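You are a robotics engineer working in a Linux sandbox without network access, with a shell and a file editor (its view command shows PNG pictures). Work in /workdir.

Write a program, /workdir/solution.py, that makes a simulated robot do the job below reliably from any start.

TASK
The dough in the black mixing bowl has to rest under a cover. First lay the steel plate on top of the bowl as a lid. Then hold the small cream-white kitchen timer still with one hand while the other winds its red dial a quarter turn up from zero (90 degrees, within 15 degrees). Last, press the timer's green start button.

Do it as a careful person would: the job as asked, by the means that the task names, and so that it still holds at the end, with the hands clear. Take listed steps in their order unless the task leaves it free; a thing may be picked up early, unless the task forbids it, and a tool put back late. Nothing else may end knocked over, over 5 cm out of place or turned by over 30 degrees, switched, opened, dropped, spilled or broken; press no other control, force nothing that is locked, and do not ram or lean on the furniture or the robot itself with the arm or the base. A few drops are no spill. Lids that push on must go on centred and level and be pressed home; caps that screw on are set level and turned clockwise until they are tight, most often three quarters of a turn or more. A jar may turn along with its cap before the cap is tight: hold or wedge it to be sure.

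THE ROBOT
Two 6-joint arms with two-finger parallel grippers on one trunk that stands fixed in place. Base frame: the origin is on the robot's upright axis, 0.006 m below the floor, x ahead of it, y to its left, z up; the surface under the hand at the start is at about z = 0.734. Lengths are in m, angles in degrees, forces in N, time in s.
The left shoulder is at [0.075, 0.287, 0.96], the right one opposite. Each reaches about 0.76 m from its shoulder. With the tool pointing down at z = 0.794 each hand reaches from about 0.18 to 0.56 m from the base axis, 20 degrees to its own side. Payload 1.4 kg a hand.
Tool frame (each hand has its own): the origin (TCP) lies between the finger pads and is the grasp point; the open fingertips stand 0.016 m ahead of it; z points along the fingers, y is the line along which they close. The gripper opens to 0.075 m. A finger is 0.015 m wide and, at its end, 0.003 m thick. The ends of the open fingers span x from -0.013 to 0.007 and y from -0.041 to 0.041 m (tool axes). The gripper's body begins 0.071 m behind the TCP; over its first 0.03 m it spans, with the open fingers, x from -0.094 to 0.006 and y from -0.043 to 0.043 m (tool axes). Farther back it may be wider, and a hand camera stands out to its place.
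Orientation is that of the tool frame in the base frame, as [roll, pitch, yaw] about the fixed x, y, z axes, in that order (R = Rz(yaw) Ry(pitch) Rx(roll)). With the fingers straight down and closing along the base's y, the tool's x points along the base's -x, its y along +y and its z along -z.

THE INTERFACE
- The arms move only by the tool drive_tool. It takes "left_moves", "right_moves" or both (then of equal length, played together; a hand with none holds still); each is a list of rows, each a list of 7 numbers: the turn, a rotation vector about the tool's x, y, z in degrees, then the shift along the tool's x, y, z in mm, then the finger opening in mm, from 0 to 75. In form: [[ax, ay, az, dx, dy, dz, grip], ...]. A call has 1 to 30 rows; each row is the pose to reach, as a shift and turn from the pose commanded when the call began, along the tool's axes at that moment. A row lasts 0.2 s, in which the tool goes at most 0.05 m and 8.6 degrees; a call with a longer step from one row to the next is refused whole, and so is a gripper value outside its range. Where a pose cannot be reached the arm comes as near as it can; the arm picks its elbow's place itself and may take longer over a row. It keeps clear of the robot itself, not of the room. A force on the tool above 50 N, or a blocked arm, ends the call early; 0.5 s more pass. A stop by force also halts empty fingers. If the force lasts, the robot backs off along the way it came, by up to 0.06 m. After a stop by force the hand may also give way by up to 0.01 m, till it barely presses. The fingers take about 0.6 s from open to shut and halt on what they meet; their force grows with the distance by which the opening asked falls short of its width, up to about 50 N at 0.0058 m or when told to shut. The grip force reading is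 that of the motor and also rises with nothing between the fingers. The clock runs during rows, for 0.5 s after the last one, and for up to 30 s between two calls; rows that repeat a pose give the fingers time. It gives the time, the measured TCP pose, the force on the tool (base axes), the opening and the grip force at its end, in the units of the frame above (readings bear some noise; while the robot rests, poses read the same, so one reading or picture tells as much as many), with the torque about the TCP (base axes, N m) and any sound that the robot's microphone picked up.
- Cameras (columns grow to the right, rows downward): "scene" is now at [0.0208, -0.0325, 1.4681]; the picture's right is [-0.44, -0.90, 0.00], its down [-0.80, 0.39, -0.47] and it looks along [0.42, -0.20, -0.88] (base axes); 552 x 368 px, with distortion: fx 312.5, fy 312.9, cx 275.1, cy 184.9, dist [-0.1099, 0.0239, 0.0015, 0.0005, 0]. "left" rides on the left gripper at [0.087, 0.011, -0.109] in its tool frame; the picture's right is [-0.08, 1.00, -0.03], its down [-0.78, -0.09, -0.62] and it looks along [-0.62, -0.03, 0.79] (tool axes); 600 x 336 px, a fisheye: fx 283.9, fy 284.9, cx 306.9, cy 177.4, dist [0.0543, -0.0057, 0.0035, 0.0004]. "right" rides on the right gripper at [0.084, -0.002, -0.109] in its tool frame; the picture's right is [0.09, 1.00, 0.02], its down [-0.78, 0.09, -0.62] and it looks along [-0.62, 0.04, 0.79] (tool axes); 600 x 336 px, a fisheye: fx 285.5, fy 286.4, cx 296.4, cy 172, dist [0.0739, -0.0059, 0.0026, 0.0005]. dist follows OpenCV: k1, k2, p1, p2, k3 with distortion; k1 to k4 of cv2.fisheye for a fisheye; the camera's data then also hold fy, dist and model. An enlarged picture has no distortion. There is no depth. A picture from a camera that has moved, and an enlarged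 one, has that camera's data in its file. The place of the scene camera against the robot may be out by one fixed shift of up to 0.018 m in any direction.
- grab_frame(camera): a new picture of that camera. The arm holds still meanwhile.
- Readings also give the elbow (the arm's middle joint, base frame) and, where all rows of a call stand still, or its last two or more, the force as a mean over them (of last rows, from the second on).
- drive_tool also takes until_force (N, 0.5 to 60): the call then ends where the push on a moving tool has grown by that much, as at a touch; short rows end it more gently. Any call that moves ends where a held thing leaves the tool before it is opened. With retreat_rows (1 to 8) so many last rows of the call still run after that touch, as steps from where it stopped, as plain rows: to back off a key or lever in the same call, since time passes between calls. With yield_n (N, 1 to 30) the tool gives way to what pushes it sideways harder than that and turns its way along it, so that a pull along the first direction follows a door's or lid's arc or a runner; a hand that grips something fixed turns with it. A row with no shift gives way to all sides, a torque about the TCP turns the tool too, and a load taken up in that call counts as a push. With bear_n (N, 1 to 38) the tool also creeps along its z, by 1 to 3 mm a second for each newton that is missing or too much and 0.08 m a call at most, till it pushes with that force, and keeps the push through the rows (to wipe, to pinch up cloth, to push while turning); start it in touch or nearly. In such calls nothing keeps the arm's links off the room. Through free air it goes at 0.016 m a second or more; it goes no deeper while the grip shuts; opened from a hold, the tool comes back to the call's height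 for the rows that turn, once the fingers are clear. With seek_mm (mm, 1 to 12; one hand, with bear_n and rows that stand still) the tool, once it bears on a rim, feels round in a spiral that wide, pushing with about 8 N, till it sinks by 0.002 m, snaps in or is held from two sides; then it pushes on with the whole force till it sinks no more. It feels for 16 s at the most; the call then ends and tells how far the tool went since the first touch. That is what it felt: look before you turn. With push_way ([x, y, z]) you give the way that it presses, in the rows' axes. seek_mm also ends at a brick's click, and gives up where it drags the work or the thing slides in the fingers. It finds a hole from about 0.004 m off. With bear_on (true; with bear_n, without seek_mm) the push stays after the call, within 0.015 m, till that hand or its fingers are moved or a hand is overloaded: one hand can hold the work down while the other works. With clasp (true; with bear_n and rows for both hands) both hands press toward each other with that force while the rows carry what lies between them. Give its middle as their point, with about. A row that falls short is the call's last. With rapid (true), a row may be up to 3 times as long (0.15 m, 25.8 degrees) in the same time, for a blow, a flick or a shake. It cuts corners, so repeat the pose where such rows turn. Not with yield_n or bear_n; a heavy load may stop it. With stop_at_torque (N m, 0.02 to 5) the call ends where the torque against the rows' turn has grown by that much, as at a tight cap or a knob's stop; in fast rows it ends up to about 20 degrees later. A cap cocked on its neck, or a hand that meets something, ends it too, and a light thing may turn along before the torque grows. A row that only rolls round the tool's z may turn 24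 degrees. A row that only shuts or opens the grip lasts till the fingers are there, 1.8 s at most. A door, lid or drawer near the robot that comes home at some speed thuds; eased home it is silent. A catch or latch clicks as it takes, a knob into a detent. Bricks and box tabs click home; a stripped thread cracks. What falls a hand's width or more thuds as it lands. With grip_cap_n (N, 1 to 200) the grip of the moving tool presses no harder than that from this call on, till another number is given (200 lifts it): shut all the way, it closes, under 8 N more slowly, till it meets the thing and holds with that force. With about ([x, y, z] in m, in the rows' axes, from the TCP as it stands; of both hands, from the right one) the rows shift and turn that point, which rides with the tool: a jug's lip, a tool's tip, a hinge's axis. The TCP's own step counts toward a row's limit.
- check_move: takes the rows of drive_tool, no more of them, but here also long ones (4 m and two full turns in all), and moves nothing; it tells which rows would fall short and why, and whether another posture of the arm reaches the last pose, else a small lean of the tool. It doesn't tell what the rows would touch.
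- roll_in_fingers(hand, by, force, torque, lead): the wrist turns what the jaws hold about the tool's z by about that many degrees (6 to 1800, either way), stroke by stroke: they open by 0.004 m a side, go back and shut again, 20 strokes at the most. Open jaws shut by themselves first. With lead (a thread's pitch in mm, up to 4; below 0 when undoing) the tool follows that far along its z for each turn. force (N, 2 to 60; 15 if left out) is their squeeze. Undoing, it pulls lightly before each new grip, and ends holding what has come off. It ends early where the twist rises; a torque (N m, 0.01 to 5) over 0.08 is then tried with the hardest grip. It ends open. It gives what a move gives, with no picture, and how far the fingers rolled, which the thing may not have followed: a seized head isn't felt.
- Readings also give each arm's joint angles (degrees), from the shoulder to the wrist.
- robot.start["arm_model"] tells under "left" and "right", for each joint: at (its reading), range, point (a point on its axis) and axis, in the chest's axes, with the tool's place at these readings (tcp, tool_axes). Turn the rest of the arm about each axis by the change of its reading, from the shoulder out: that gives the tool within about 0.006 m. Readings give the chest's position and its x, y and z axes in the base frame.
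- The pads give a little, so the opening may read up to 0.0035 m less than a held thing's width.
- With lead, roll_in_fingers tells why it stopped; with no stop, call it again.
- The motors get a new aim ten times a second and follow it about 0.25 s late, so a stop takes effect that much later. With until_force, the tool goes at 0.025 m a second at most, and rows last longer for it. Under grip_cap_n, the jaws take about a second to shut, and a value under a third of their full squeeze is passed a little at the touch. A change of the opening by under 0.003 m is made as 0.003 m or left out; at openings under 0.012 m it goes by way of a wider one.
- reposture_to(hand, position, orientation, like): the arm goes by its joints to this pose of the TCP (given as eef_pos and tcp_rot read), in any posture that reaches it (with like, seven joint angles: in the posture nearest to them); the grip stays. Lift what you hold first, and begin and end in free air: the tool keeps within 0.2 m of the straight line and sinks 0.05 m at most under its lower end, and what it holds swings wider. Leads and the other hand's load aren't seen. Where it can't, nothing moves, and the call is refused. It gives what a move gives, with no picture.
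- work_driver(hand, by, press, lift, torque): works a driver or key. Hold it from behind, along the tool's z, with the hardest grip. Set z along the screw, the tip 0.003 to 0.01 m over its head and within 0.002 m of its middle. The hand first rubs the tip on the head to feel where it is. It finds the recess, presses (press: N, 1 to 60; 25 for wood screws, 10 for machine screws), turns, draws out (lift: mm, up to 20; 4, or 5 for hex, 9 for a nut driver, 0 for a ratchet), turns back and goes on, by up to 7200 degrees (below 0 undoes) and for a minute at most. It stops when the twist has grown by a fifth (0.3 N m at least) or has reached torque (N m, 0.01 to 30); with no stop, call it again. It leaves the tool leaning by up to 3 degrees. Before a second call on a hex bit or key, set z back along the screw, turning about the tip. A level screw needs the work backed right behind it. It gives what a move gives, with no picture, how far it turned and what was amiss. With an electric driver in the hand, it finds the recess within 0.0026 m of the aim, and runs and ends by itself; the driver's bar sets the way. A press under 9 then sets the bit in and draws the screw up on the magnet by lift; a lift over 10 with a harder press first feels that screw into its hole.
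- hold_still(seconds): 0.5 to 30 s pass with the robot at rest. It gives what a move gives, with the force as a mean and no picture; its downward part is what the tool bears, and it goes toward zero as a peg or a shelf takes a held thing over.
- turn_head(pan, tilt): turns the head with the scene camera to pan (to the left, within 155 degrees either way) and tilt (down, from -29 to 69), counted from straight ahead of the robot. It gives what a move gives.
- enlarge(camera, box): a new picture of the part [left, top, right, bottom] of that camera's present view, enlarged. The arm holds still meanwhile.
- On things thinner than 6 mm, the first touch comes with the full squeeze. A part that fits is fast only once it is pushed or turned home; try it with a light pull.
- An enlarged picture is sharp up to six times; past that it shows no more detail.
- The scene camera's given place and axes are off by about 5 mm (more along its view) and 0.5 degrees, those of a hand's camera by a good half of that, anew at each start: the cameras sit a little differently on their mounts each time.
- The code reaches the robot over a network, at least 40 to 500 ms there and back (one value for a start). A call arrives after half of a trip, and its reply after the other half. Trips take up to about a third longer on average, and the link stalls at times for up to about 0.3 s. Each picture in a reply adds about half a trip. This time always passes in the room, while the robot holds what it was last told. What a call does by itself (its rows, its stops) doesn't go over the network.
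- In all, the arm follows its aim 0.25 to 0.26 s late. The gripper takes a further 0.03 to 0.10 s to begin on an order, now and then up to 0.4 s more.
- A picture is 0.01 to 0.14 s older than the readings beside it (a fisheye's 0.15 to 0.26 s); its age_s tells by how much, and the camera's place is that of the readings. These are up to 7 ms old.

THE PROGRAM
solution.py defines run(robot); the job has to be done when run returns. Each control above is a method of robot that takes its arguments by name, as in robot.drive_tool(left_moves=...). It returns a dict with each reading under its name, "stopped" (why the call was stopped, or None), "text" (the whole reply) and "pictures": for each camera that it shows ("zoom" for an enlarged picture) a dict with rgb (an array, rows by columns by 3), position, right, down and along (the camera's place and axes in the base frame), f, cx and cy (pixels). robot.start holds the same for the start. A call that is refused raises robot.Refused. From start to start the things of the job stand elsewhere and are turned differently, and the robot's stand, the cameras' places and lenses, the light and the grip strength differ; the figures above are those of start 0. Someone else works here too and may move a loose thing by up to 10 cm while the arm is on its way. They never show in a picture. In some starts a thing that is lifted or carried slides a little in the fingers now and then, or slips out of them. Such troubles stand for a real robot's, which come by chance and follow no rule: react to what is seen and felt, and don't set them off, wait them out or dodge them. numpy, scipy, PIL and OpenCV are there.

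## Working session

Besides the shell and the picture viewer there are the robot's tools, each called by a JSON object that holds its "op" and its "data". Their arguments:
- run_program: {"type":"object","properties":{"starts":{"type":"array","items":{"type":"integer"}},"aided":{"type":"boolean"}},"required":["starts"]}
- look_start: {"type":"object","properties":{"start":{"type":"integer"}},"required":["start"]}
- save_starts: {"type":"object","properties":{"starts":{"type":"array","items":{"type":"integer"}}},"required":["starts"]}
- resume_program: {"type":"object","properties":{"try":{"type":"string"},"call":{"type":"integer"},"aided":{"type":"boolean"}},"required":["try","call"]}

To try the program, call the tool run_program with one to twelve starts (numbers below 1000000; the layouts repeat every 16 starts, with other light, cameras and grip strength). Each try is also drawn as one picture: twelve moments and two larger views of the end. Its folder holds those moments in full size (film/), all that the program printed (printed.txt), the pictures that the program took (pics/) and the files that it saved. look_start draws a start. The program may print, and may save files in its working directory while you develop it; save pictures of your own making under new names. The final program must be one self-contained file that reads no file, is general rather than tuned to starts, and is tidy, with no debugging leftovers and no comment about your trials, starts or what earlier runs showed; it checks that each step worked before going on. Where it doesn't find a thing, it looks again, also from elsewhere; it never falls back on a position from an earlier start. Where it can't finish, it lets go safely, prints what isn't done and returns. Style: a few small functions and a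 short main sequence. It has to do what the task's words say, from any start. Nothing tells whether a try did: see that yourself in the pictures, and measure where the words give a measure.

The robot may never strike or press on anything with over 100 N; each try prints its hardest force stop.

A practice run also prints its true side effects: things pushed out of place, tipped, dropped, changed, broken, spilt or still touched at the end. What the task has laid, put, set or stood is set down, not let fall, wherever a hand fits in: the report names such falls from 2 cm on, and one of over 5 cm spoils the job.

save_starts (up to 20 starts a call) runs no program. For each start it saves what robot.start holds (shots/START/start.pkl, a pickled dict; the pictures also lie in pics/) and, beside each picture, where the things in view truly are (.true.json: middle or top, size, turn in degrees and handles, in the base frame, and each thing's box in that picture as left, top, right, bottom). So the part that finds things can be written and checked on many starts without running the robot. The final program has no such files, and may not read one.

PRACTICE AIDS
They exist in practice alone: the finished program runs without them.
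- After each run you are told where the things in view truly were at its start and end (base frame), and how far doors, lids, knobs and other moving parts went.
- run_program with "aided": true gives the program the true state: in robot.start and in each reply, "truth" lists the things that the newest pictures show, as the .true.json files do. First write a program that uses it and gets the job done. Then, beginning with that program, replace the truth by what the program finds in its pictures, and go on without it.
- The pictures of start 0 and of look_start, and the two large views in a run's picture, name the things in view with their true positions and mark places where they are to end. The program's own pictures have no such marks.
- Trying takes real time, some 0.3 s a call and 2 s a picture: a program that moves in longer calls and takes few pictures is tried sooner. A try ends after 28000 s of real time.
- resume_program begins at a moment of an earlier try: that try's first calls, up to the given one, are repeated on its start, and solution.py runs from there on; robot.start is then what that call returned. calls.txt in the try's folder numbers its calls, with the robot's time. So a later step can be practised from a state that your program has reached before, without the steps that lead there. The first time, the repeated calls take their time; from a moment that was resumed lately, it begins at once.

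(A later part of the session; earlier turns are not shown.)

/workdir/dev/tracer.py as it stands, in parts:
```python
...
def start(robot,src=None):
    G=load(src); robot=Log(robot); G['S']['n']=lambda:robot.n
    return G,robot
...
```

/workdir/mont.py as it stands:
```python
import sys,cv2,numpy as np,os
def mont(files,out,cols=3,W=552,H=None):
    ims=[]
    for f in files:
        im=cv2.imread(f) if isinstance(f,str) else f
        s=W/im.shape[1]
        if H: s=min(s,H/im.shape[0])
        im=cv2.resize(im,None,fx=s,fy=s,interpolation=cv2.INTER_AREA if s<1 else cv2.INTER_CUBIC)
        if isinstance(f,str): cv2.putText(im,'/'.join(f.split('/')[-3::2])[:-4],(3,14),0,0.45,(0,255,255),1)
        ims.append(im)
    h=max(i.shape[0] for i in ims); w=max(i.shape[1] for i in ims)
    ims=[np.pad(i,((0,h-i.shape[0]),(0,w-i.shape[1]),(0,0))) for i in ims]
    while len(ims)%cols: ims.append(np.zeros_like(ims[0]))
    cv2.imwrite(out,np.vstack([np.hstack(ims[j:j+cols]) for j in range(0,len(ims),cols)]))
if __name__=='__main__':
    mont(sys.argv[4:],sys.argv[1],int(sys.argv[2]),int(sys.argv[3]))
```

View /workdir/runs/020_start1601/film.png

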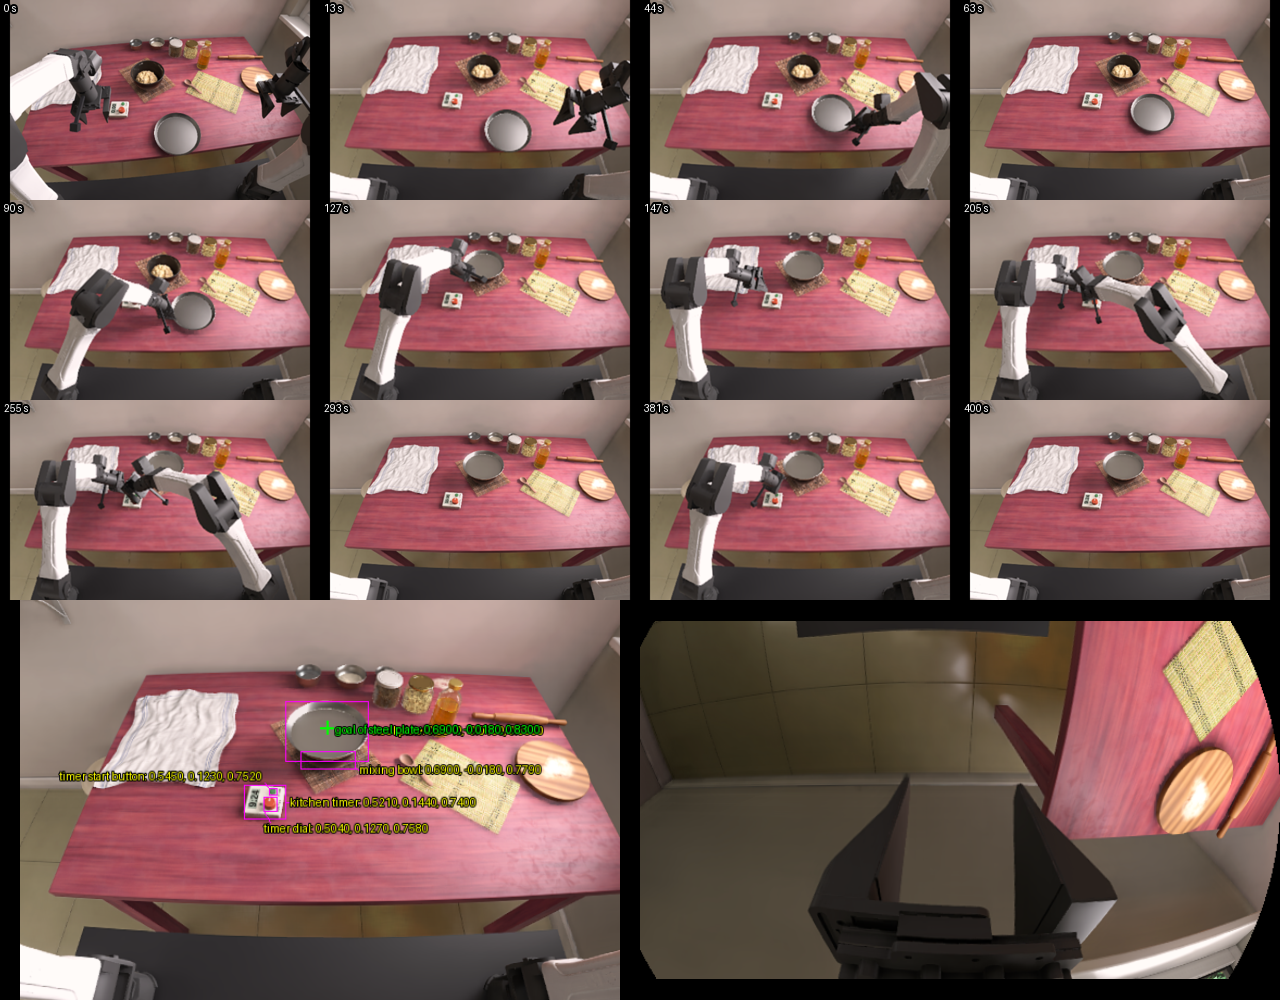

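```bash
cd /workdir && cat dev/mont.py; python3 - <<'E'
import sys; sys.path.insert(0,'dev')
from mont import mont
r='runs/020_start1601/pics/'
mont([r+n+'.png' for n in '007_scene 012_right 015_right 019_scene 024_right 027_right 030_right 053_scene 058_left'.split()],'/tmp/m.png',3,600)
E
cat dev/run_all.py | head -120; cat tr.sh
```

```text
import sys,traceback; sys.path.insert(0,'/workdir/dev')
import tracer
def run(robot):
    G,robot=tracer.start(robot)
    try: G['run'](robot)
    except Exception as e: G['say'](traceback.format_exc()); print('CRASH',repr(e))
#!/bin/bash
# tr.sh RUN from to [grep -v pattern]
awk -v a=$2 -v b=$3 '$1+0>=a && $1+0<=b' /workdir/runs/$1/trace.txt | grep -v "${4:-zzzz}" | sed 's/  */ /g' | cut -c1-${W:-130}cat: dev/mont.py: No such file or directory
```

View /tmp/m.png

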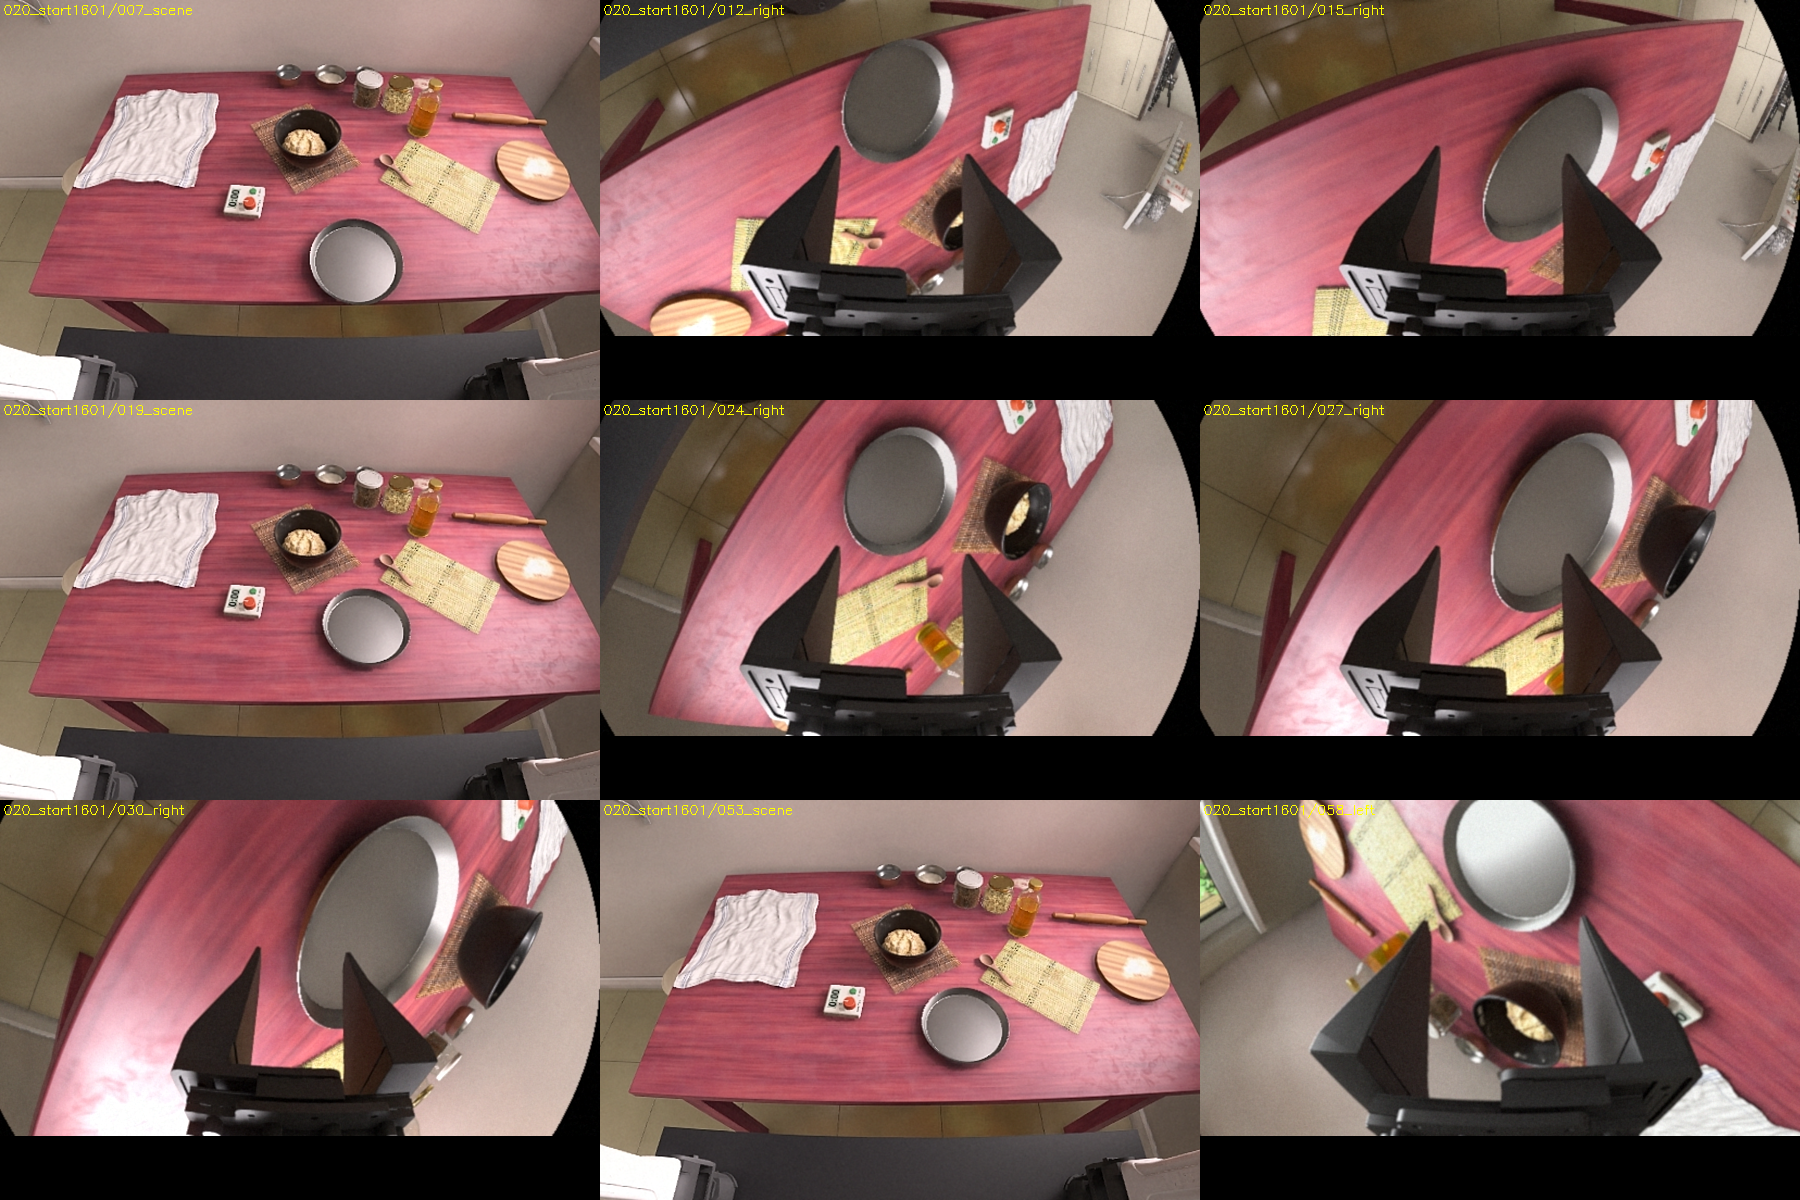

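{"op": "run_program", "data": {"starts": [1601,1602], "aided": true}}

```text
start 1601: the program ran to its end; ended at 300 s after 233 calls; force stops 0; side effects: none; picture: runs/021_start1601/film.png
truly, at the start (base frame, m): steel plate middle [0.358, -0.128, 0.741], turned -82.0 degrees; mixing bowl middle [0.69, -0.018, 0.779], turned -90.0 degrees; kitchen timer middle [0.522, 0.144, 0.74], turned -6.0 degrees; timer dial middle [0.505, 0.128, 0.758], turned to 0.0 degrees (shut 0.0, open 180.0); timer start button middle [0.545, 0.122, 0.752], slid to -0.0 (shut 0.0, open 0.002); bamboo mat strip middle [0.53, -0.342, 0.733], turned to -0.1 degrees (shut -10.0, open 270.0); bamboo mat strip middle [0.53, -0.342, 0.731], turned to -0.0 degrees (shut -100.0, open 100.0); bamboo mat strip middle [0.561, -0.365, 0.733], turned to 0.2 degrees (shut -100.0, open 100.0); bamboo mat strip middle [0.593, -0.388, 0.733], turned to -0.1 degrees (shut -100.0, open 100.0); bamboo mat strip middle [0.689, 0.067, 0.731], turned to 0.0 degrees (shut -100.0, open 100.0); bamboo mat strip middle [0.692, 0.068, 0.733], turned to -0.2 degrees (shut -10.0, open 270.0); bamboo mat strip middle [0.625, -0.412, 0.733], turned to -0.1 degrees (shut -100.0, open 100.0); onion dough middle [0.689, -0.01, 0.763]; bamboo mat strip middle [0.71, 0.03, 0.731], turned to -0.0 degrees (shut -100.0, open 100.0); bamboo mat strip middle [0.713, 0.032, 0.733], turned to 0.2 degrees (shut -100.0, open 100.0)
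truly, at the end (base frame, m): steel plate middle [0.685, -0.017, 0.835], turned -130.0 degrees; mixing bowl middle [0.69, -0.018, 0.779], turned -89.0 degrees; kitchen timer middle [0.52, 0.144, 0.74], turned -5.0 degrees; timer dial middle [0.503, 0.128, 0.758], turned to 90.0 degrees (shut 0.0, open 180.0); timer start button middle [0.543, 0.123, 0.752], slid to -0.0 (shut 0.0, open 0.002)
truly, parts that move: timer dial turns from 0 (shut) to 180 (open) degrees: 0 at the start, 0 to 90.2 on the way, 90 at the end; timer start button slides from 0 (shut) to 2 (open) mm: -0 at the start, -0 to 1.8 on the way, -0 at the end; bamboo mat strip turns from -10 (shut) to 270 (open) degrees: -0.1 at the start, -0.1 to -0.1 on the way, -0.1 at the end; bamboo mat strip turns from -100 (shut) to 100 (open) degrees: -0 at the start, -0 to -0 on the way, -0 at the end; bamboo mat strip turns from -100 (shut) to 100 (open) degrees: 0.2 at the start, 0.2 to 0.2 on the way, 0.2 at the end; bamboo mat strip turns from -100 (shut) to 100 (open) degrees: -0.1 at the start, -0.1 to -0.1 on the way, -0.1 at the end; bamboo mat strip turns from -100 (shut) to 100 (open) degrees: 0 at the start, 0 to 0 on the way, -0 at the end; bamboo mat strip turns from -10 (shut) to 270 (open) degrees: -0.2 at the start, -0.2 to -0.2 on the way, -0.2 at the end
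Done.

start 1602: the program ran to its end; ended at 270 s after 218 calls; force stops 0; side effects: none; picture: runs/021_start1602/film.png
truly, at the start (base frame, m): steel plate middle [0.366, -0.223, 0.784], turned -97.0 degrees; mixing bowl middle [0.652, 0.068, 0.824], turned -85.0 degrees; kitchen timer middle [0.438, 0.047, 0.784], turned 65.0 degrees; timer dial middle [0.447, 0.027, 0.805], turned to 0.0 degrees (shut 0.0, open 180.0); timer start button middle [0.464, 0.061, 0.799], slid to -0.0 (shut 0.0, open 0.002); bamboo mat strip middle [0.579, -0.262, 0.776], turned to -0.1 degrees (shut -10.0, open 270.0); bamboo mat strip middle [0.579, -0.262, 0.774], turned to 0.0 degrees (shut -100.0, open 100.0); bamboo mat strip middle [0.619, -0.257, 0.776], turned to 0.1 degrees (shut -100.0, open 100.0); onion dough middle [0.65, 0.076, 0.807]; bamboo mat strip middle [0.644, 0.157, 0.774], turned to 0.0 degrees (shut -100.0, open 100.0); bamboo mat strip middle [0.647, 0.158, 0.776], turned to -0.1 degrees (shut -10.0, open 270.0); bamboo mat strip middle [0.662, -0.252, 0.776], turned to 0.0 degrees (shut -100.0, open 100.0); bamboo mat strip middle [0.669, 0.12, 0.774], turned to -0.0 degrees (shut -100.0, open 100.0); bamboo mat strip middle [0.671, 0.122, 0.776], turned to 0.1 degrees (shut -100.0, open 100.0)
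truly, at the end (base frame, m): steel plate middle [0.654, 0.065, 0.883], turned -65.0 degrees; mixing bowl middle [0.652, 0.068, 0.824], turned -85.0 degrees; kitchen timer middle [0.438, 0.047, 0.784], turned 66.0 degrees; timer dial middle [0.447, 0.027, 0.805], turned to 90.0 degrees (shut 0.0, open 180.0); timer start button middle [0.463, 0.061, 0.799], slid to -0.0 (shut 0.0, open 0.002)
truly, parts that move: timer dial turns from 0 (shut) to 180 (open) degrees: 0 at the start, 0 to 90.2 on the way, 90 at the end; timer start button slides from 0 (shut) to 2 (open) mm: -0 at the start, -0 to 2.1 on the way, -0 at the end; bamboo mat strip turns from -10 (shut) to 270 (open) degrees: -0.1 at the start, -0.1 to -0.1 on the way, -0.1 at the end; bamboo mat strip turns from -100 (shut) to 100 (open) degrees: 0 at the start, 0 to 0 on the way, 0 at the end; bamboo mat strip turns from -100 (shut) to 100 (open) degrees: 0.1 at the start, 0.1 to 0.1 on the way, 0.1 at the end; bamboo mat strip turns from -100 (shut) to 100 (open) degrees: 0 at the start, -0.1 to 0 on the way, 0 at the end; bamboo mat strip turns from -10 (shut) to 270 (open) degrees: -0.1 at the start, -0.3 to -0.1 on the way, -0.2 at the end; bamboo mat strip turns from -100 (shut) to 100 (open) degrees: 0 at the start, 0 to 0 on the way, 0 at the end
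Done.
```

```bash
cd /workdir && cat > solution.py <<'E'
import numpy as np
def show(r):
    print({k[6:]:r[k] for k in r if k.startswith('right_') and k[6:] in('eef_pos','tcp_rot','wrist_force','gripper_width','grasp_force','joint angles')}, r.get('stopped'))
def run(robot):
    show(robot.start)
    r=robot.grab_frame(camera='right')
    print([ (t.get('name'),t.get('middle'),t.get('size')) for t in r['truth'] if 'plate' in str(t.get('name'))])
    robot.grab_frame(camera='scene')
    robot.enlarge(camera='scene',box=[320,180,440,270])
    for g in np.linspace(26,0,9)[1:]:
        r=robot.drive_tool(right_moves=[[0,0,0,0,0,0,g]]); show(r)
        if r.get('stopped'): break
    robot.grab_frame(camera='right')
E
```

```text
(no output)
```

{"op": "resume_program", "data": {"try": "020_start1601", "call": 35, "aided": true}}

```text
start 1601: the program ran to its end; ended at 65 s after 12 calls; force stops 0; side effects: thali is still touched; picture: runs/022_start1601/film.png
truly, at the start (base frame, m): steel plate middle [0.358, -0.128, 0.741], turned -82.0 degrees; mixing bowl middle [0.69, -0.018, 0.779], turned -90.0 degrees; kitchen timer middle [0.522, 0.144, 0.74], turned -6.0 degrees; timer dial middle [0.505, 0.128, 0.758], turned to 0.0 degrees (shut 0.0, open 180.0); timer start button middle [0.545, 0.122, 0.752], slid to -0.0 (shut 0.0, open 0.002); bamboo mat strip middle [0.53, -0.342, 0.733], turned to -0.1 degrees (shut -10.0, open 270.0); bamboo mat strip middle [0.53, -0.342, 0.731], turned to -0.0 degrees (shut -100.0, open 100.0); bamboo mat strip middle [0.561, -0.365, 0.733], turned to 0.2 degrees (shut -100.0, open 100.0); bamboo mat strip middle [0.593, -0.388, 0.733], turned to -0.1 degrees (shut -100.0, open 100.0); bamboo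 mat strip middle [0.689, 0.067, 0.731], turned to 0.0 degrees (shut -100.0, open 100.0); bamboo mat strip middle [0.692, 0.068, 0.733], turned to -0.2 degrees (shut -10.0, open 270.0); bamboo mat strip middle [0.625, -0.412, 0.733], turned to -0.1 degrees (shut -100.0, open 100.0); onion dough middle [0.689, -0.01, 0.763]; bamboo mat strip middle [0.71, 0.03, 0.731], turned to -0.0 degrees (shut -100.0, open 100.0); bamboo mat strip middle [0.713, 0.032, 0.733], turned to 0.2 degrees (shut -100.0, open 100.0)
truly, at the end (base frame, m): steel plate middle [0.46, -0.162, 0.741], turned -86.0 degrees; mixing bowl middle [0.69, -0.018, 0.779], turned -90.0 degrees; kitchen timer middle [0.522, 0.144, 0.74], turned -6.0 degrees; timer dial middle [0.505, 0.128, 0.758], turned to 0.0 degrees (shut 0.0, open 180.0); timer start button middle [0.545, 0.122, 0.752], slid to -0.0 (shut 0.0, open 0.002); bamboo mat strip middle [0.53, -0.342, 0.733], turned to -0.1 degrees (shut -10.0, open 270.0); bamboo mat strip middle [0.53, -0.342, 0.731], turned to -0.0 degrees (shut -100.0, open 100.0); bamboo mat strip middle [0.561, -0.365, 0.733], turned to 0.2 degrees (shut -100.0, open 100.0); small wooden spoon middle [0.629, -0.265, 0.739], turned 33.0 degrees; bamboo mat strip middle [0.593, -0.388, 0.733], turned to -0.1 degrees (shut -100.0, open 100.0); bamboo mat strip middle [0.625, -0.412, 0.733], turned to -0.1 degrees (shut -100.0, open 100.0); bamboo mat strip middle [0.656, -0.435, 0.733], turned to 0.1 degrees (shut -100.0, open 100.0); onion dough middle [0.689, -0.01, 0.763]; bamboo mat middle [0.732, -0.008, 0.731], turned -90.0 degrees; bamboo mat strip middle [0.753, -0.047, 0.731], turned to 0.0 degrees (shut -100.0, open 100.0); bamboo mat strip middle [0.732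, -0.003, 0.733], turned to 0.0 degrees (shut -100.0, open 100.0)
truly, parts that move: timer dial turns from 0 (shut) to 180 (open) degrees: 0 at the start, 0 to 0 on the way, 0 at the end; timer start button slides from 0 (shut) to 2 (open) mm: -0 at the start, -0 to -0 on the way, -0 at the end; bamboo mat strip turns from -10 (shut) to 270 (open) degrees: -0.1 at the start, -0.1 to -0.1 on the way, -0.1 at the end; bamboo mat strip turns from -100 (shut) to 100 (open) degrees: -0 at the start, -0 to -0 on the way, -0 at the end; bamboo mat strip turns from -100 (shut) to 100 (open) degrees: 0.2 at the start, 0.2 to 0.2 on the way, 0.2 at the end; bamboo mat strip turns from -100 (shut) to 100 (open) degrees: -0.1 at the start, -0.1 to -0.1 on the way, -0.1 at the end; bamboo mat strip turns from -100 (shut) to 100 (open) degrees: 0 at the start, 0 to 0 on the way, 0 at the end; bamboo mat strip turns from -10 (shut) to 270 (open) degrees: -0.2 at the start, -0.2 to -0.2 on the way, -0.2 at the end
{'eef_pos': [0.3719, -0.2228, 0.7494], 'tcp_rot': [148.9, 2.0, 134.5], 'wrist_force': [-8.7, -4.4, 15.8], 'gripper_width': 0.0263, 'grasp_force': 0.1, 'joint angles': [-2.2, 28.6, 0.0, 141.3, -13.6, 69.2, 47.2]} None
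[('steel plate', None, [0.213, 0.21, 0.023])]
{'eef_pos': [0.3735, -0.2223, 0.7488], 'tcp_rot': [148.5, 1.8, 134.4], 'wrist_force': [-6.0, -4.4, 13.6], 'gripper_width': 0.0229, 'grasp_force': 0.2, 'joint angles': [-2.3, 29.1, 0.0, 141.1, -14.1, 68.7, 47.3]} None
{'eef_pos': [0.3738, -0.2222, 0.748], 'tcp_rot': [148.4, 1.6, 134.4], 'wrist_force': [-5.7, -4.0, 12.2], 'gripper_width': 0.02, 'grasp_force': 0.0, 'joint angles': [-2.4, 29.4, 0.0, 141.0, -14.2, 68.6, 47.3]} None
{'eef_pos': [0.374, -0.222, 0.7469], 'tcp_rot': [148.8, 2.0, 134.4], 'wrist_force': [-3.9, -2.7, 9.2], 'gripper_width': 0.0159, 'grasp_force': 0.0, 'joint angles': [-2.1, 29.4, 0.0, 140.9, -14.2, 69.1, 47.3]} None
{'eef_pos': [0.374, -0.2221, 0.7464], 'tcp_rot': [148.8, 1.9, 134.5], 'wrist_force': [-5.1, -3.2, 8.7], 'gripper_width': 0.0129, 'grasp_force': 0.0, 'joint angles': [-2.1, 29.7, 0.0, 140.8, -14.3, 69.1, 47.3]} None
{'eef_pos': [0.3747, -0.2221, 0.7456], 'tcp_rot': [148.8, 2.1, 134.3], 'wrist_force': [-3.3, -2.5, 8.3], 'gripper_width': 0.0096, 'grasp_force': 0.0, 'joint angles': [-2.1, 29.8, 0.0, 140.8, -14.6, 69.3, 47.5]} None
{'eef_pos': [0.3756, -0.2215, 0.7451], 'tcp_rot': [148.4, 2.2, 134.5], 'wrist_force': [-2.0, -2.1, 6.2], 'gripper_width': 0.007, 'grasp_force': 0.1, 'joint angles': [-2.1, 30.2, 0.0, 140.8, -15.1, 69.0, 47.4]} None
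{'eef_pos': [0.3769, -0.2204, 0.7447], 'tcp_rot': [148.1, 2.2, 134.4], 'wrist_force': [-1.0, -1.5, 4.6], 'gripper_width': 0.0041, 'grasp_force': 9.5, 'joint angles': [-1.9, 30.4, 0.0, 140.8, -15.7, 68.9, 47.7]} None
{'eef_pos': [0.3769, -0.2204, 0.7447], 'tcp_rot': [148.1, 2.2, 134.4], 'wrist_force': [-1.0, -1.8, 4.5], 'gripper_width': 0.0041, 'grasp_force': 8.8, 'joint angles': [-1.9, 30.4, 0.0, 140.8, -15.7, 68.9, 47.7]} None
```

```bash
cd /workdir && cat > solution.py <<'E'
import numpy as np
def run(robot):
    print(robot.start['text'][:1500])
    r=robot.grab_frame(camera='right')
E
ls runs/022_start1601/pics; python3 - <<'E'
from mont import mont
import glob
mont(sorted(glob.glob('runs/022_start1601/pics/*.png'))[-4:],'/tmp/m.png',2,700)
E
```

```text
044_right.json
044_right.png
045_scene.json
045_scene.png
046_zoom.json
046_zoom.png
057_right.json
057_right.png
```

{"op": "resume_program", "data": {"try": "020_start1601", "call": 36}}

```text
start 1601: the program ran to its end; ended at 49 s after 1 calls; force stops 1, the hardest at 50 N; side effects: none; picture: runs/023_start1601/film.png
truly, at the start (base frame, m): steel plate middle [0.358, -0.128, 0.741], turned -82.0 degrees; mixing bowl middle [0.69, -0.018, 0.779], turned -90.0 degrees; kitchen timer middle [0.522, 0.144, 0.74], turned -6.0 degrees; timer dial middle [0.505, 0.128, 0.758], turned to 0.0 degrees (shut 0.0, open 180.0); timer start button middle [0.545, 0.122, 0.752], slid to -0.0 (shut 0.0, open 0.002); bamboo mat strip middle [0.53, -0.342, 0.733], turned to -0.1 degrees (shut -10.0, open 270.0); bamboo mat strip middle [0.53, -0.342, 0.731], turned to -0.0 degrees (shut -100.0, open 100.0); bamboo mat strip middle [0.561, -0.365, 0.733], turned to 0.2 degrees (shut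 -100.0, open 100.0); bamboo mat strip middle [0.593, -0.388, 0.733], turned to -0.1 degrees (shut -100.0, open 100.0); bamboo mat strip middle [0.689, 0.067, 0.731], turned to 0.0 degrees (shut -100.0, open 100.0); bamboo mat strip middle [0.692, 0.068, 0.733], turned to -0.2 degrees (shut -10.0, open 270.0); bamboo mat strip middle [0.625, -0.412, 0.733], turned to -0.1 degrees (shut -100.0, open 100.0); onion dough middle [0.689, -0.01, 0.763]; bamboo mat strip middle [0.71, 0.03, 0.731], turned to -0.0 degrees (shut -100.0, open 100.0); bamboo mat strip middle [0.713, 0.032, 0.733], turned to 0.2 degrees (shut -100.0, open 100.0)
truly, at the end (base frame, m): steel plate middle [0.451, -0.161, 0.741], turned -82.0 degrees; mixing bowl middle [0.69, -0.018, 0.779], turned -90.0 degrees; kitchen timer middle [0.522, 0.144, 0.74], turned -6.0 degrees; timer dial middle [0.505, 0.128, 0.758], turned to 0.0 degrees (shut 0.0, open 180.0); timer start button middle [0.545, 0.122, 0.752], slid to -0.0 (shut 0.0, open 0.002); bamboo mat strip middle [0.53, -0.342, 0.733], turned to -0.1 degrees (shut -10.0, open 270.0); bamboo mat strip middle [0.53, -0.342, 0.731], turned to -0.0 degrees (shut -100.0, open 100.0); bamboo mat strip middle [0.561, -0.365, 0.733], turned to 0.2 degrees (shut -100.0, open 100.0); small wooden spoon middle [0.629, -0.265, 0.739], turned 33.0 degrees; bamboo mat strip middle [0.593, -0.388, 0.733], turned to -0.1 degrees (shut -100.0, open 100.0); bamboo mat strip middle [0.625, -0.412, 0.733], turned to -0.1 degrees (shut -100.0, open 100.0); bamboo mat strip middle [0.656, -0.435, 0.733], turned to 0.1 degrees (shut -100.0, open 100.0); onion dough middle [0.689, -0.01, 0.763]; bamboo mat middle [0.732, -0.008, 0.731], turned -90.0 degrees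; bamboo mat strip middle [0.753, -0.047, 0.731], turned to 0.0 degrees (shut -100.0, open 100.0); bamboo mat strip middle [0.732, -0.003, 0.733], turned to 0.0 degrees (shut -100.0, open 100.0)
truly, parts that move: timer dial turns from 0 (shut) to 180 (open) degrees: 0 at the start, 0 to 0 on the way, 0 at the end; timer start button slides from 0 (shut) to 2 (open) mm: -0 at the start, -0 to -0 on the way, -0 at the end; bamboo mat strip turns from -10 (shut) to 270 (open) degrees: -0.1 at the start, -0.1 to -0.1 on the way, -0.1 at the end; bamboo mat strip turns from -100 (shut) to 100 (open) degrees: -0 at the start, -0 to -0 on the way, -0 at the end; bamboo mat strip turns from -100 (shut) to 100 (open) degrees: 0.2 at the start, 0.2 to 0.2 on the way, 0.2 at the end; bamboo mat strip turns from -100 (shut) to 100 (open) degrees: -0.1 at the start, -0.1 to -0.1 on the way, -0.1 at the end; bamboo mat strip turns from -100 (shut) to 100 (open) degrees: 0 at the start, 0 to 0 on the way, 0 at the end; bamboo mat strip turns from -10 (shut) to 270 (open) degrees: -0.2 at the start, -0.2 to -0.2 on the way, -0.2 at the end
time_s: 48.5
left_eef_pos: [0.0598, 0.5233, 1.0186]
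left_tcp_rot: [179.8, 0.0, -90.2]
left_wrist_force: [-0.1, -0.1, -0.2]
left_mean force: [0.66, 2.85, 1.05]
left_ft_torque: [0.03, 0.02, -0.01]
left_gripper_width: 0.0751
left_grasp_force: 0.0
left_joint angles: [-89.9, -0.6, 0.0, 96.4, 84.2, 90.2, -0.1]
left_elbow: [0.0598, 0.3169, 1.224]
right_eef_pos: [0.3732, -0.2229, 0.7486]
right_tcp_rot: [148.7, 1.9, 134.3]
right_wrist_force: [0.0, -0.7, 0.3]
right_mean force: [-8.17, -5.03, 14.86]
right_ft_torque: [-0.08, -0.04, 0.0]
right_gripper_width: 0.0189
right_grasp_force: 0.2
right_joint angles: [-2.3, 29.0, 0.0, 141.1, -14.0, 69.0, 47.4]
right_elbow: [0.2081, -0.3059, 1.191]
right joints allow a turn about the tool's z of: [70.0, -180.0]
chest position: [-0.0, -0.0001, 0.96]
chest axes: [[1.0, 0.0, 0.0], [0.0, 1.0, 0.0], [0.0, 0.0, 1.0]]
head pan, tilt: [0.3, 55.3]
stops so far: 1, the hardest at 50 N
stopped in row 2 (right hand): the force on the tool passed its limit at 50 N (the readings are from after the stop); the commanded pose is now the measured one
```

View /tmp/m.png

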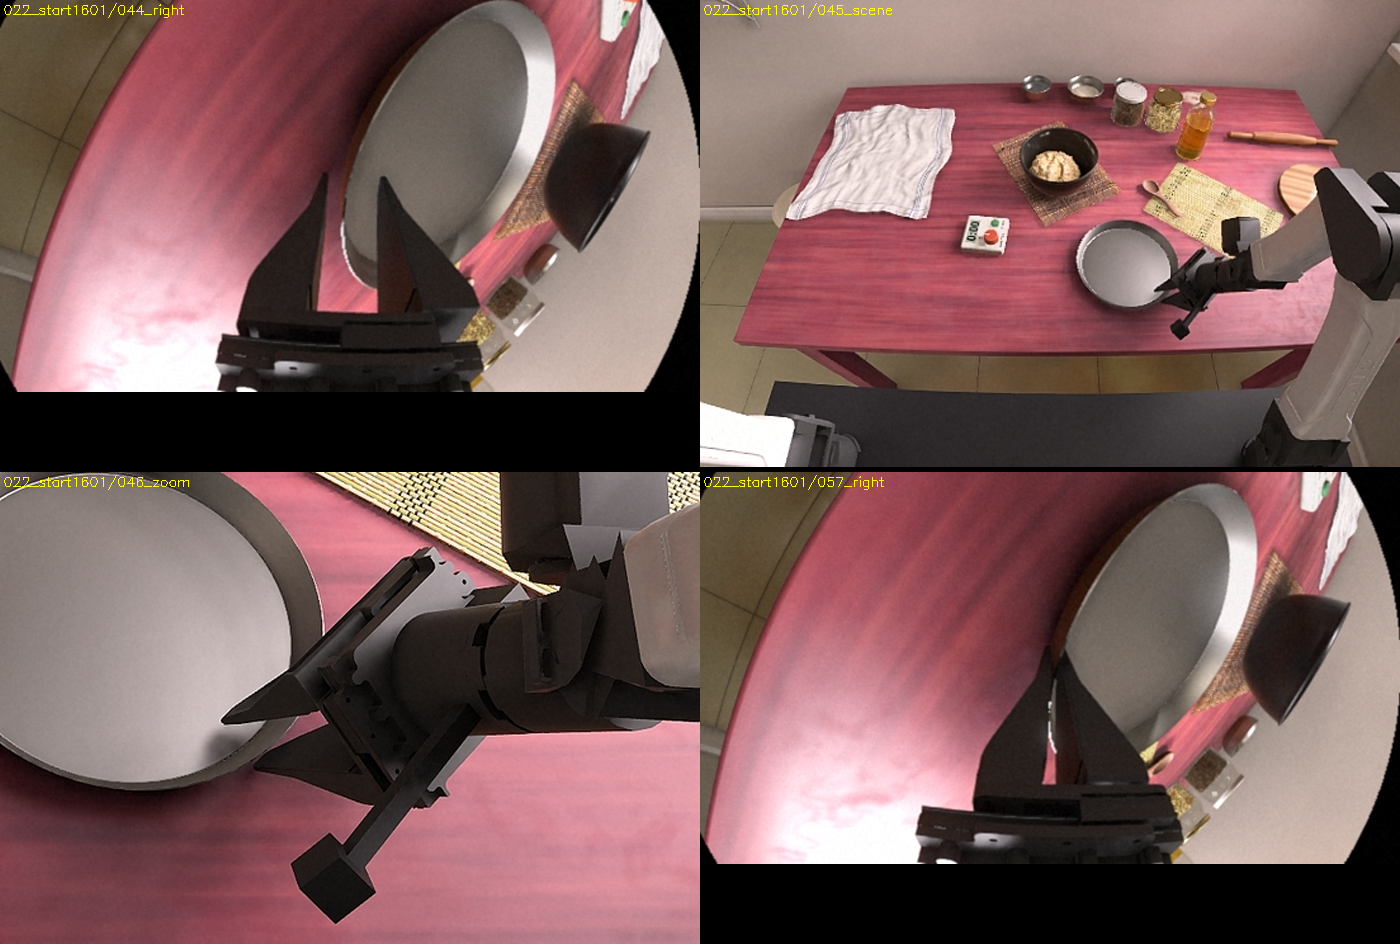

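```bash
cd /workdir && python3 - <<'E'
from mont import mont
r='runs/020_start1601/pics/'
mont([r+n+'.png' for n in '259_zoom 266_left 270_left 273_left 300_zoom 304_zoom 310_left 315_left 341_zoom'.split()],'/tmp/m.png',3,520)
E
awk '$1>=205' runs/020_start1601/calls.txt | awk '{printf "%s:%s(%.1f) ", $1,$4,$2-p; p=$2}'; echo; ls runs/020_start1602/pics/*.png | xargs -n1 basename | tr '\n' ' '
```

```text
205:drive_tool(265.4) 206:drive_tool(1.0) 207:drive_tool(1.5) 208:drive_tool(2.0) 209:reposture_to(2.5) 210:drive_tool(1.7) 211:drive_tool(1.0) 212:drive_tool(1.0) 213:drive_tool(1.0) 214:drive_tool(1.0) 215:drive_tool(1.1) 216:drive_tool(1.0) 217:drive_tool(1.1) 218:drive_tool(1.1) 219:drive_tool(1.2) 220:drive_tool(1.0) 221:drive_tool(1.5) 222:drive_tool(2.2) 223:reposture_to(2.1) 224:grab_frame(0.3) 225:enlarge(1.0) 226:grab_frame(0.9) 227:enlarge(1.0) 228:hold_still(2.9) 229:enlarge(0.3) 230:hold_still(2.5) 231:enlarge(0.3) 232:reposture_to(2.4) 233:drive_tool(2.0) 234:grab_frame(0.3) 235:drive_tool(3.8) 236:drive_tool(1.0) 237:grab_frame(0.3) 238:drive_tool(1.9) 239:drive_tool(1.0) 240:grab_frame(0.3) 241:drive_tool(3.4) 242:drive_tool(1.1) 243:drive_tool(1.0) 244:drive_tool(1.0) 245:drive_tool(1.1) 246:drive_tool(1.1) 247:drive_tool(1.3) 248:drive_tool(1.0) 249:drive_tool(1.0) 250:drive_tool(1.0) 251:drive_tool(1.1) 252:drive_tool(1.0) 253:drive_tool(1.1) 254:drive_tool(1.1) 255:drive_tool(1.0) 256:drive_tool(1.0) 257:drive_tool(1.1) 258:drive_tool(1.0) 259:drive_tool(1.1) 260:drive_tool(1.0) 261:drive_tool(1.5) 262:drive_tool(2.2) 263:reposture_to(2.3) 264:grab_frame(0.3) 265:enlarge(0.9) 266:hold_still(2.9) 267:enlarge(0.3) 268:hold_still(2.5) 269:enlarge(0.3) 270:reposture_to(2.4) 271:drive_tool(2.1) 272:grab_frame(0.3) 273:drive_tool(3.7) 274:drive_tool(1.0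) 275:grab_frame(0.3) 276:drive_tool(2.0) 277:drive_tool(1.1) 278:drive_tool(1.0) 279:grab_frame(0.3) 280:drive_tool(3.4) 281:drive_tool(1.1) 282:drive_tool(1.0) 283:drive_tool(1.1) 284:drive_tool(1.0) 285:drive_tool(1.0) 286:drive_tool(1.1) 287:drive_tool(1.0) 288:drive_tool(1.1) 289:drive_tool(1.0) 290:drive_tool(1.1) 291:drive_tool(1.0) 292:drive_tool(1.1) 293:drive_tool(1.0) 294:drive_tool(1.1) 295:drive_tool(1.0) 296:drive_tool(1.0) 297:drive_tool(1.0) 298:drive_tool(1.1) 299:drive_tool(1.0) 300:drive_tool(1.4) 301:drive_tool(2.2) 302:reposture_to(2.3) 303:grab_frame(0.3) 304:enlarge(1.0) 305:hold_still(3.0) 306:enlarge(0.3) 307:hold_still(2.5) 308:enlarge(0.3) 
000_left.png 000_right.png 000_scene.png 003_scene.png 005_scene.png 006_zoom.png 007_zoom.png 008_zoom.png 011_left.png 013_left.png 018_left.png 039_zoom.png 047_zoom.png 048_zoom.png 063_zoom.png 075_scene.png 076_zoom.png 077_zoom.png 078_scene.png 079_zoom.png 083_left.png 086_left.png 090_left.png 125_scene.png 126_zoom.png 129_left.png 132_left.png 135_left.png 152_right.png 156_right.png 160_right.png 198_right.png 202_right.png 225_scene.png 226_zoom.png 227_scene.png 228_zoom.png 230_zoom.png 232_zoom.png 235_left.png 239_left.png 243_left.png 267_scene.png 268_zoom.png 270_zoom.png 272_zoom.png 
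```

View /tmp/m.png

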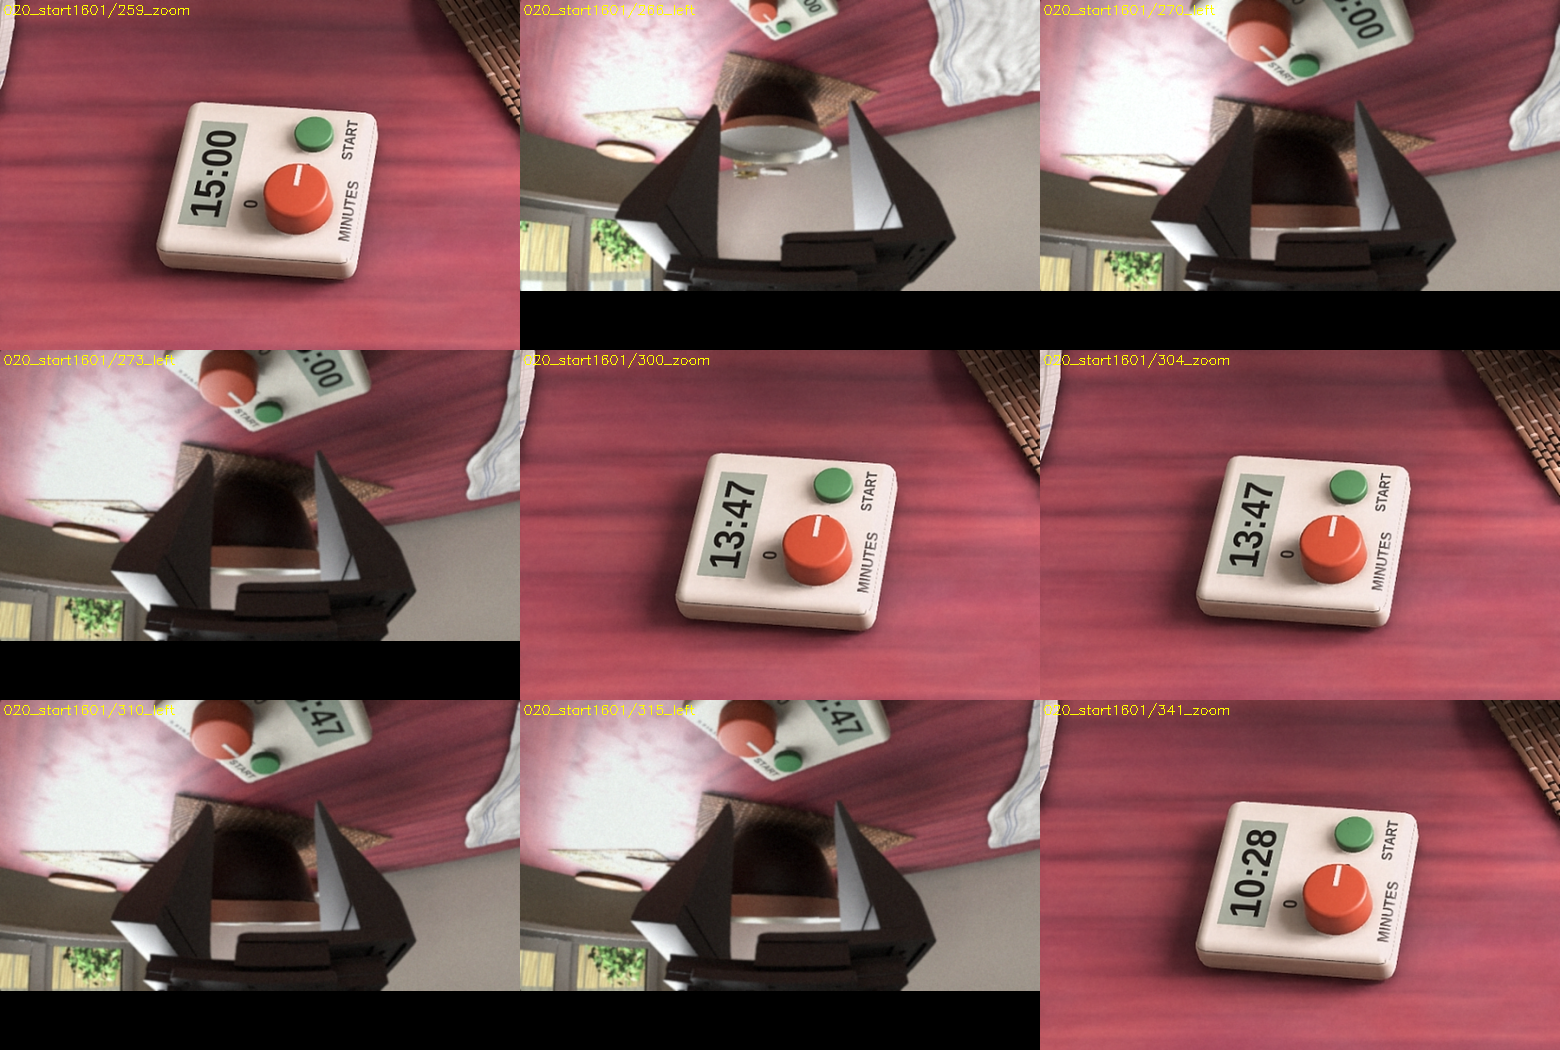

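```bash
cd /workdir && for d in runs/01[3-9]_* runs/021_*; do [ -f $d/trace.txt ] && echo -n "$(basename $d):$(grep -c '== press_start' $d/trace.txt) "; done; echo; for d in runs/020_*; do echo -n "$(basename $d):$(grep -c hold_still $d/calls.txt) "; done; echo; awk '/timer_running False/{f=1} f' runs/021_start1601/trace.txt | sed 's/  */ /g' | cut -c1-120 | grep -v '^[0-9]* fit' | sed -n 12,45p
python3 - <<'E'
from mont import mont
r='runs/020_start1602/pics/'
mont([r+n+'.png' for n in '078_scene 083_left 090_left 125_scene 135_left 267_scene'.split()],'/tmp/m.png',3,520)
E
```

```text
013_start1:1 013_start10:0 013_start3:1 013_start9:0 014_start10:1 014_start2:1 014_start9:1 015_start9:0 016_start20:1 016_start22:1 016_start23:1 016_start24:1 016_start27:1 016_start28:1 016_start29:1 016_start31:1 016_start62:1 017_start28:0 018_start23:0 019_start32:1 019_start33:1 019_start34:1 019_start37:1 019_start51:1 019_start57:1 019_start58:1 019_start78:1 021_start1601:1 021_start1602:1 
020_start1600:6 020_start1601:6 020_start1602:4 020_start1603:4 020_start1604:4 020_start1605:4 020_start1606:4 020_start1607:4 
206 reach l [545.3 133.1 795.1] F [ 4.3 -1.6 -2.1] w 58.8 
207 dial 91
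207 learn left [ 4.2 4.8 -7.9] [ 0.3 -1.1 -0.4]
208 fingers l [544.1 131.8 794.9] F [ 3.4 -2. -1.6] w 0.0 
209 reach l [553.1 127.7 790.7] F [-8. 3.1 1.2] w 0.0 
210 reach l [552.8 126.7 776.3] F [-4.6 1.3 1.8] w 0.0 
211 touch l [553.3 126.7 769.1] F [-2.5 2. 0.8] w 0.0 
212 touch l [554.7 126.8 766.5] F [-4.9 2. 1.4] w 0.0 
213 touch l [556.2 126.8 764.8] F [-4.9 0.8 1.7] w 0.0 
214 touch l [557.6 125.6 763.7] F [-0.3 0.2 1.5] w 0.0 
215 touch l [559. 124.9 762.4] F [ 3. -0.3 3.3] w 0.0 {'heard': 'click'} 
216 touch l [558.8 124.7 761.5] F [-0.3 0.8 3.3] w 0.0 
216 touched [ 5.3 -1.9 1.4]
216 == press_start None
217 draw_back l [558.8 124.7 761.8] F [1. 0.2 2.1] w 0.0 
218 draw_back l [559. 124.8 762.8] F [ 1.3 -0.2 0.3] w 0.0 
219 draw_back l [558. 125.2 763.4] F [ 5.5 -1.9 -0.7] w 0.0 
220 draw_back l [556.8 125.5 764. ] F [ 4.6 -1.4 -0.7] w 0.0 
221 draw_back l [553.4 126.5 763.6] F [-2.8 0.7 0.4] w 0.0 
222 draw_back l [551.7 126.3 765.1] F [-1.3 0.4 -1.7] w 0.0 
223 draw_back l [554.9 126. 766.4] F [ 1.9 -1.9 -1.1] w 0.0 
224 draw_back l [558.1 124.5 768.6] F [ 2.3 -0.2 -1.7] w 0.0 
225 draw_back l [556.2 125.9 816.9] F [-3.1 1.7 -2.1] w 0.0 
226 park l [525.2 128.2 980.4] F [-0.4 0.7 -2.9] w 0.0 
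227 swing l [ 60.1 523.2 1019. ] F [-0.5 3.5 2.2] w 0.0 
229 dial 90
229 survey plate [703.1 -19.3 834.7] 109.2 bowl [704.3 -20.3 814.1] 90.1 timer [512.8 129. 740. ] 89.2 wound 90 tilt 0.3
233 == timer_running True
```

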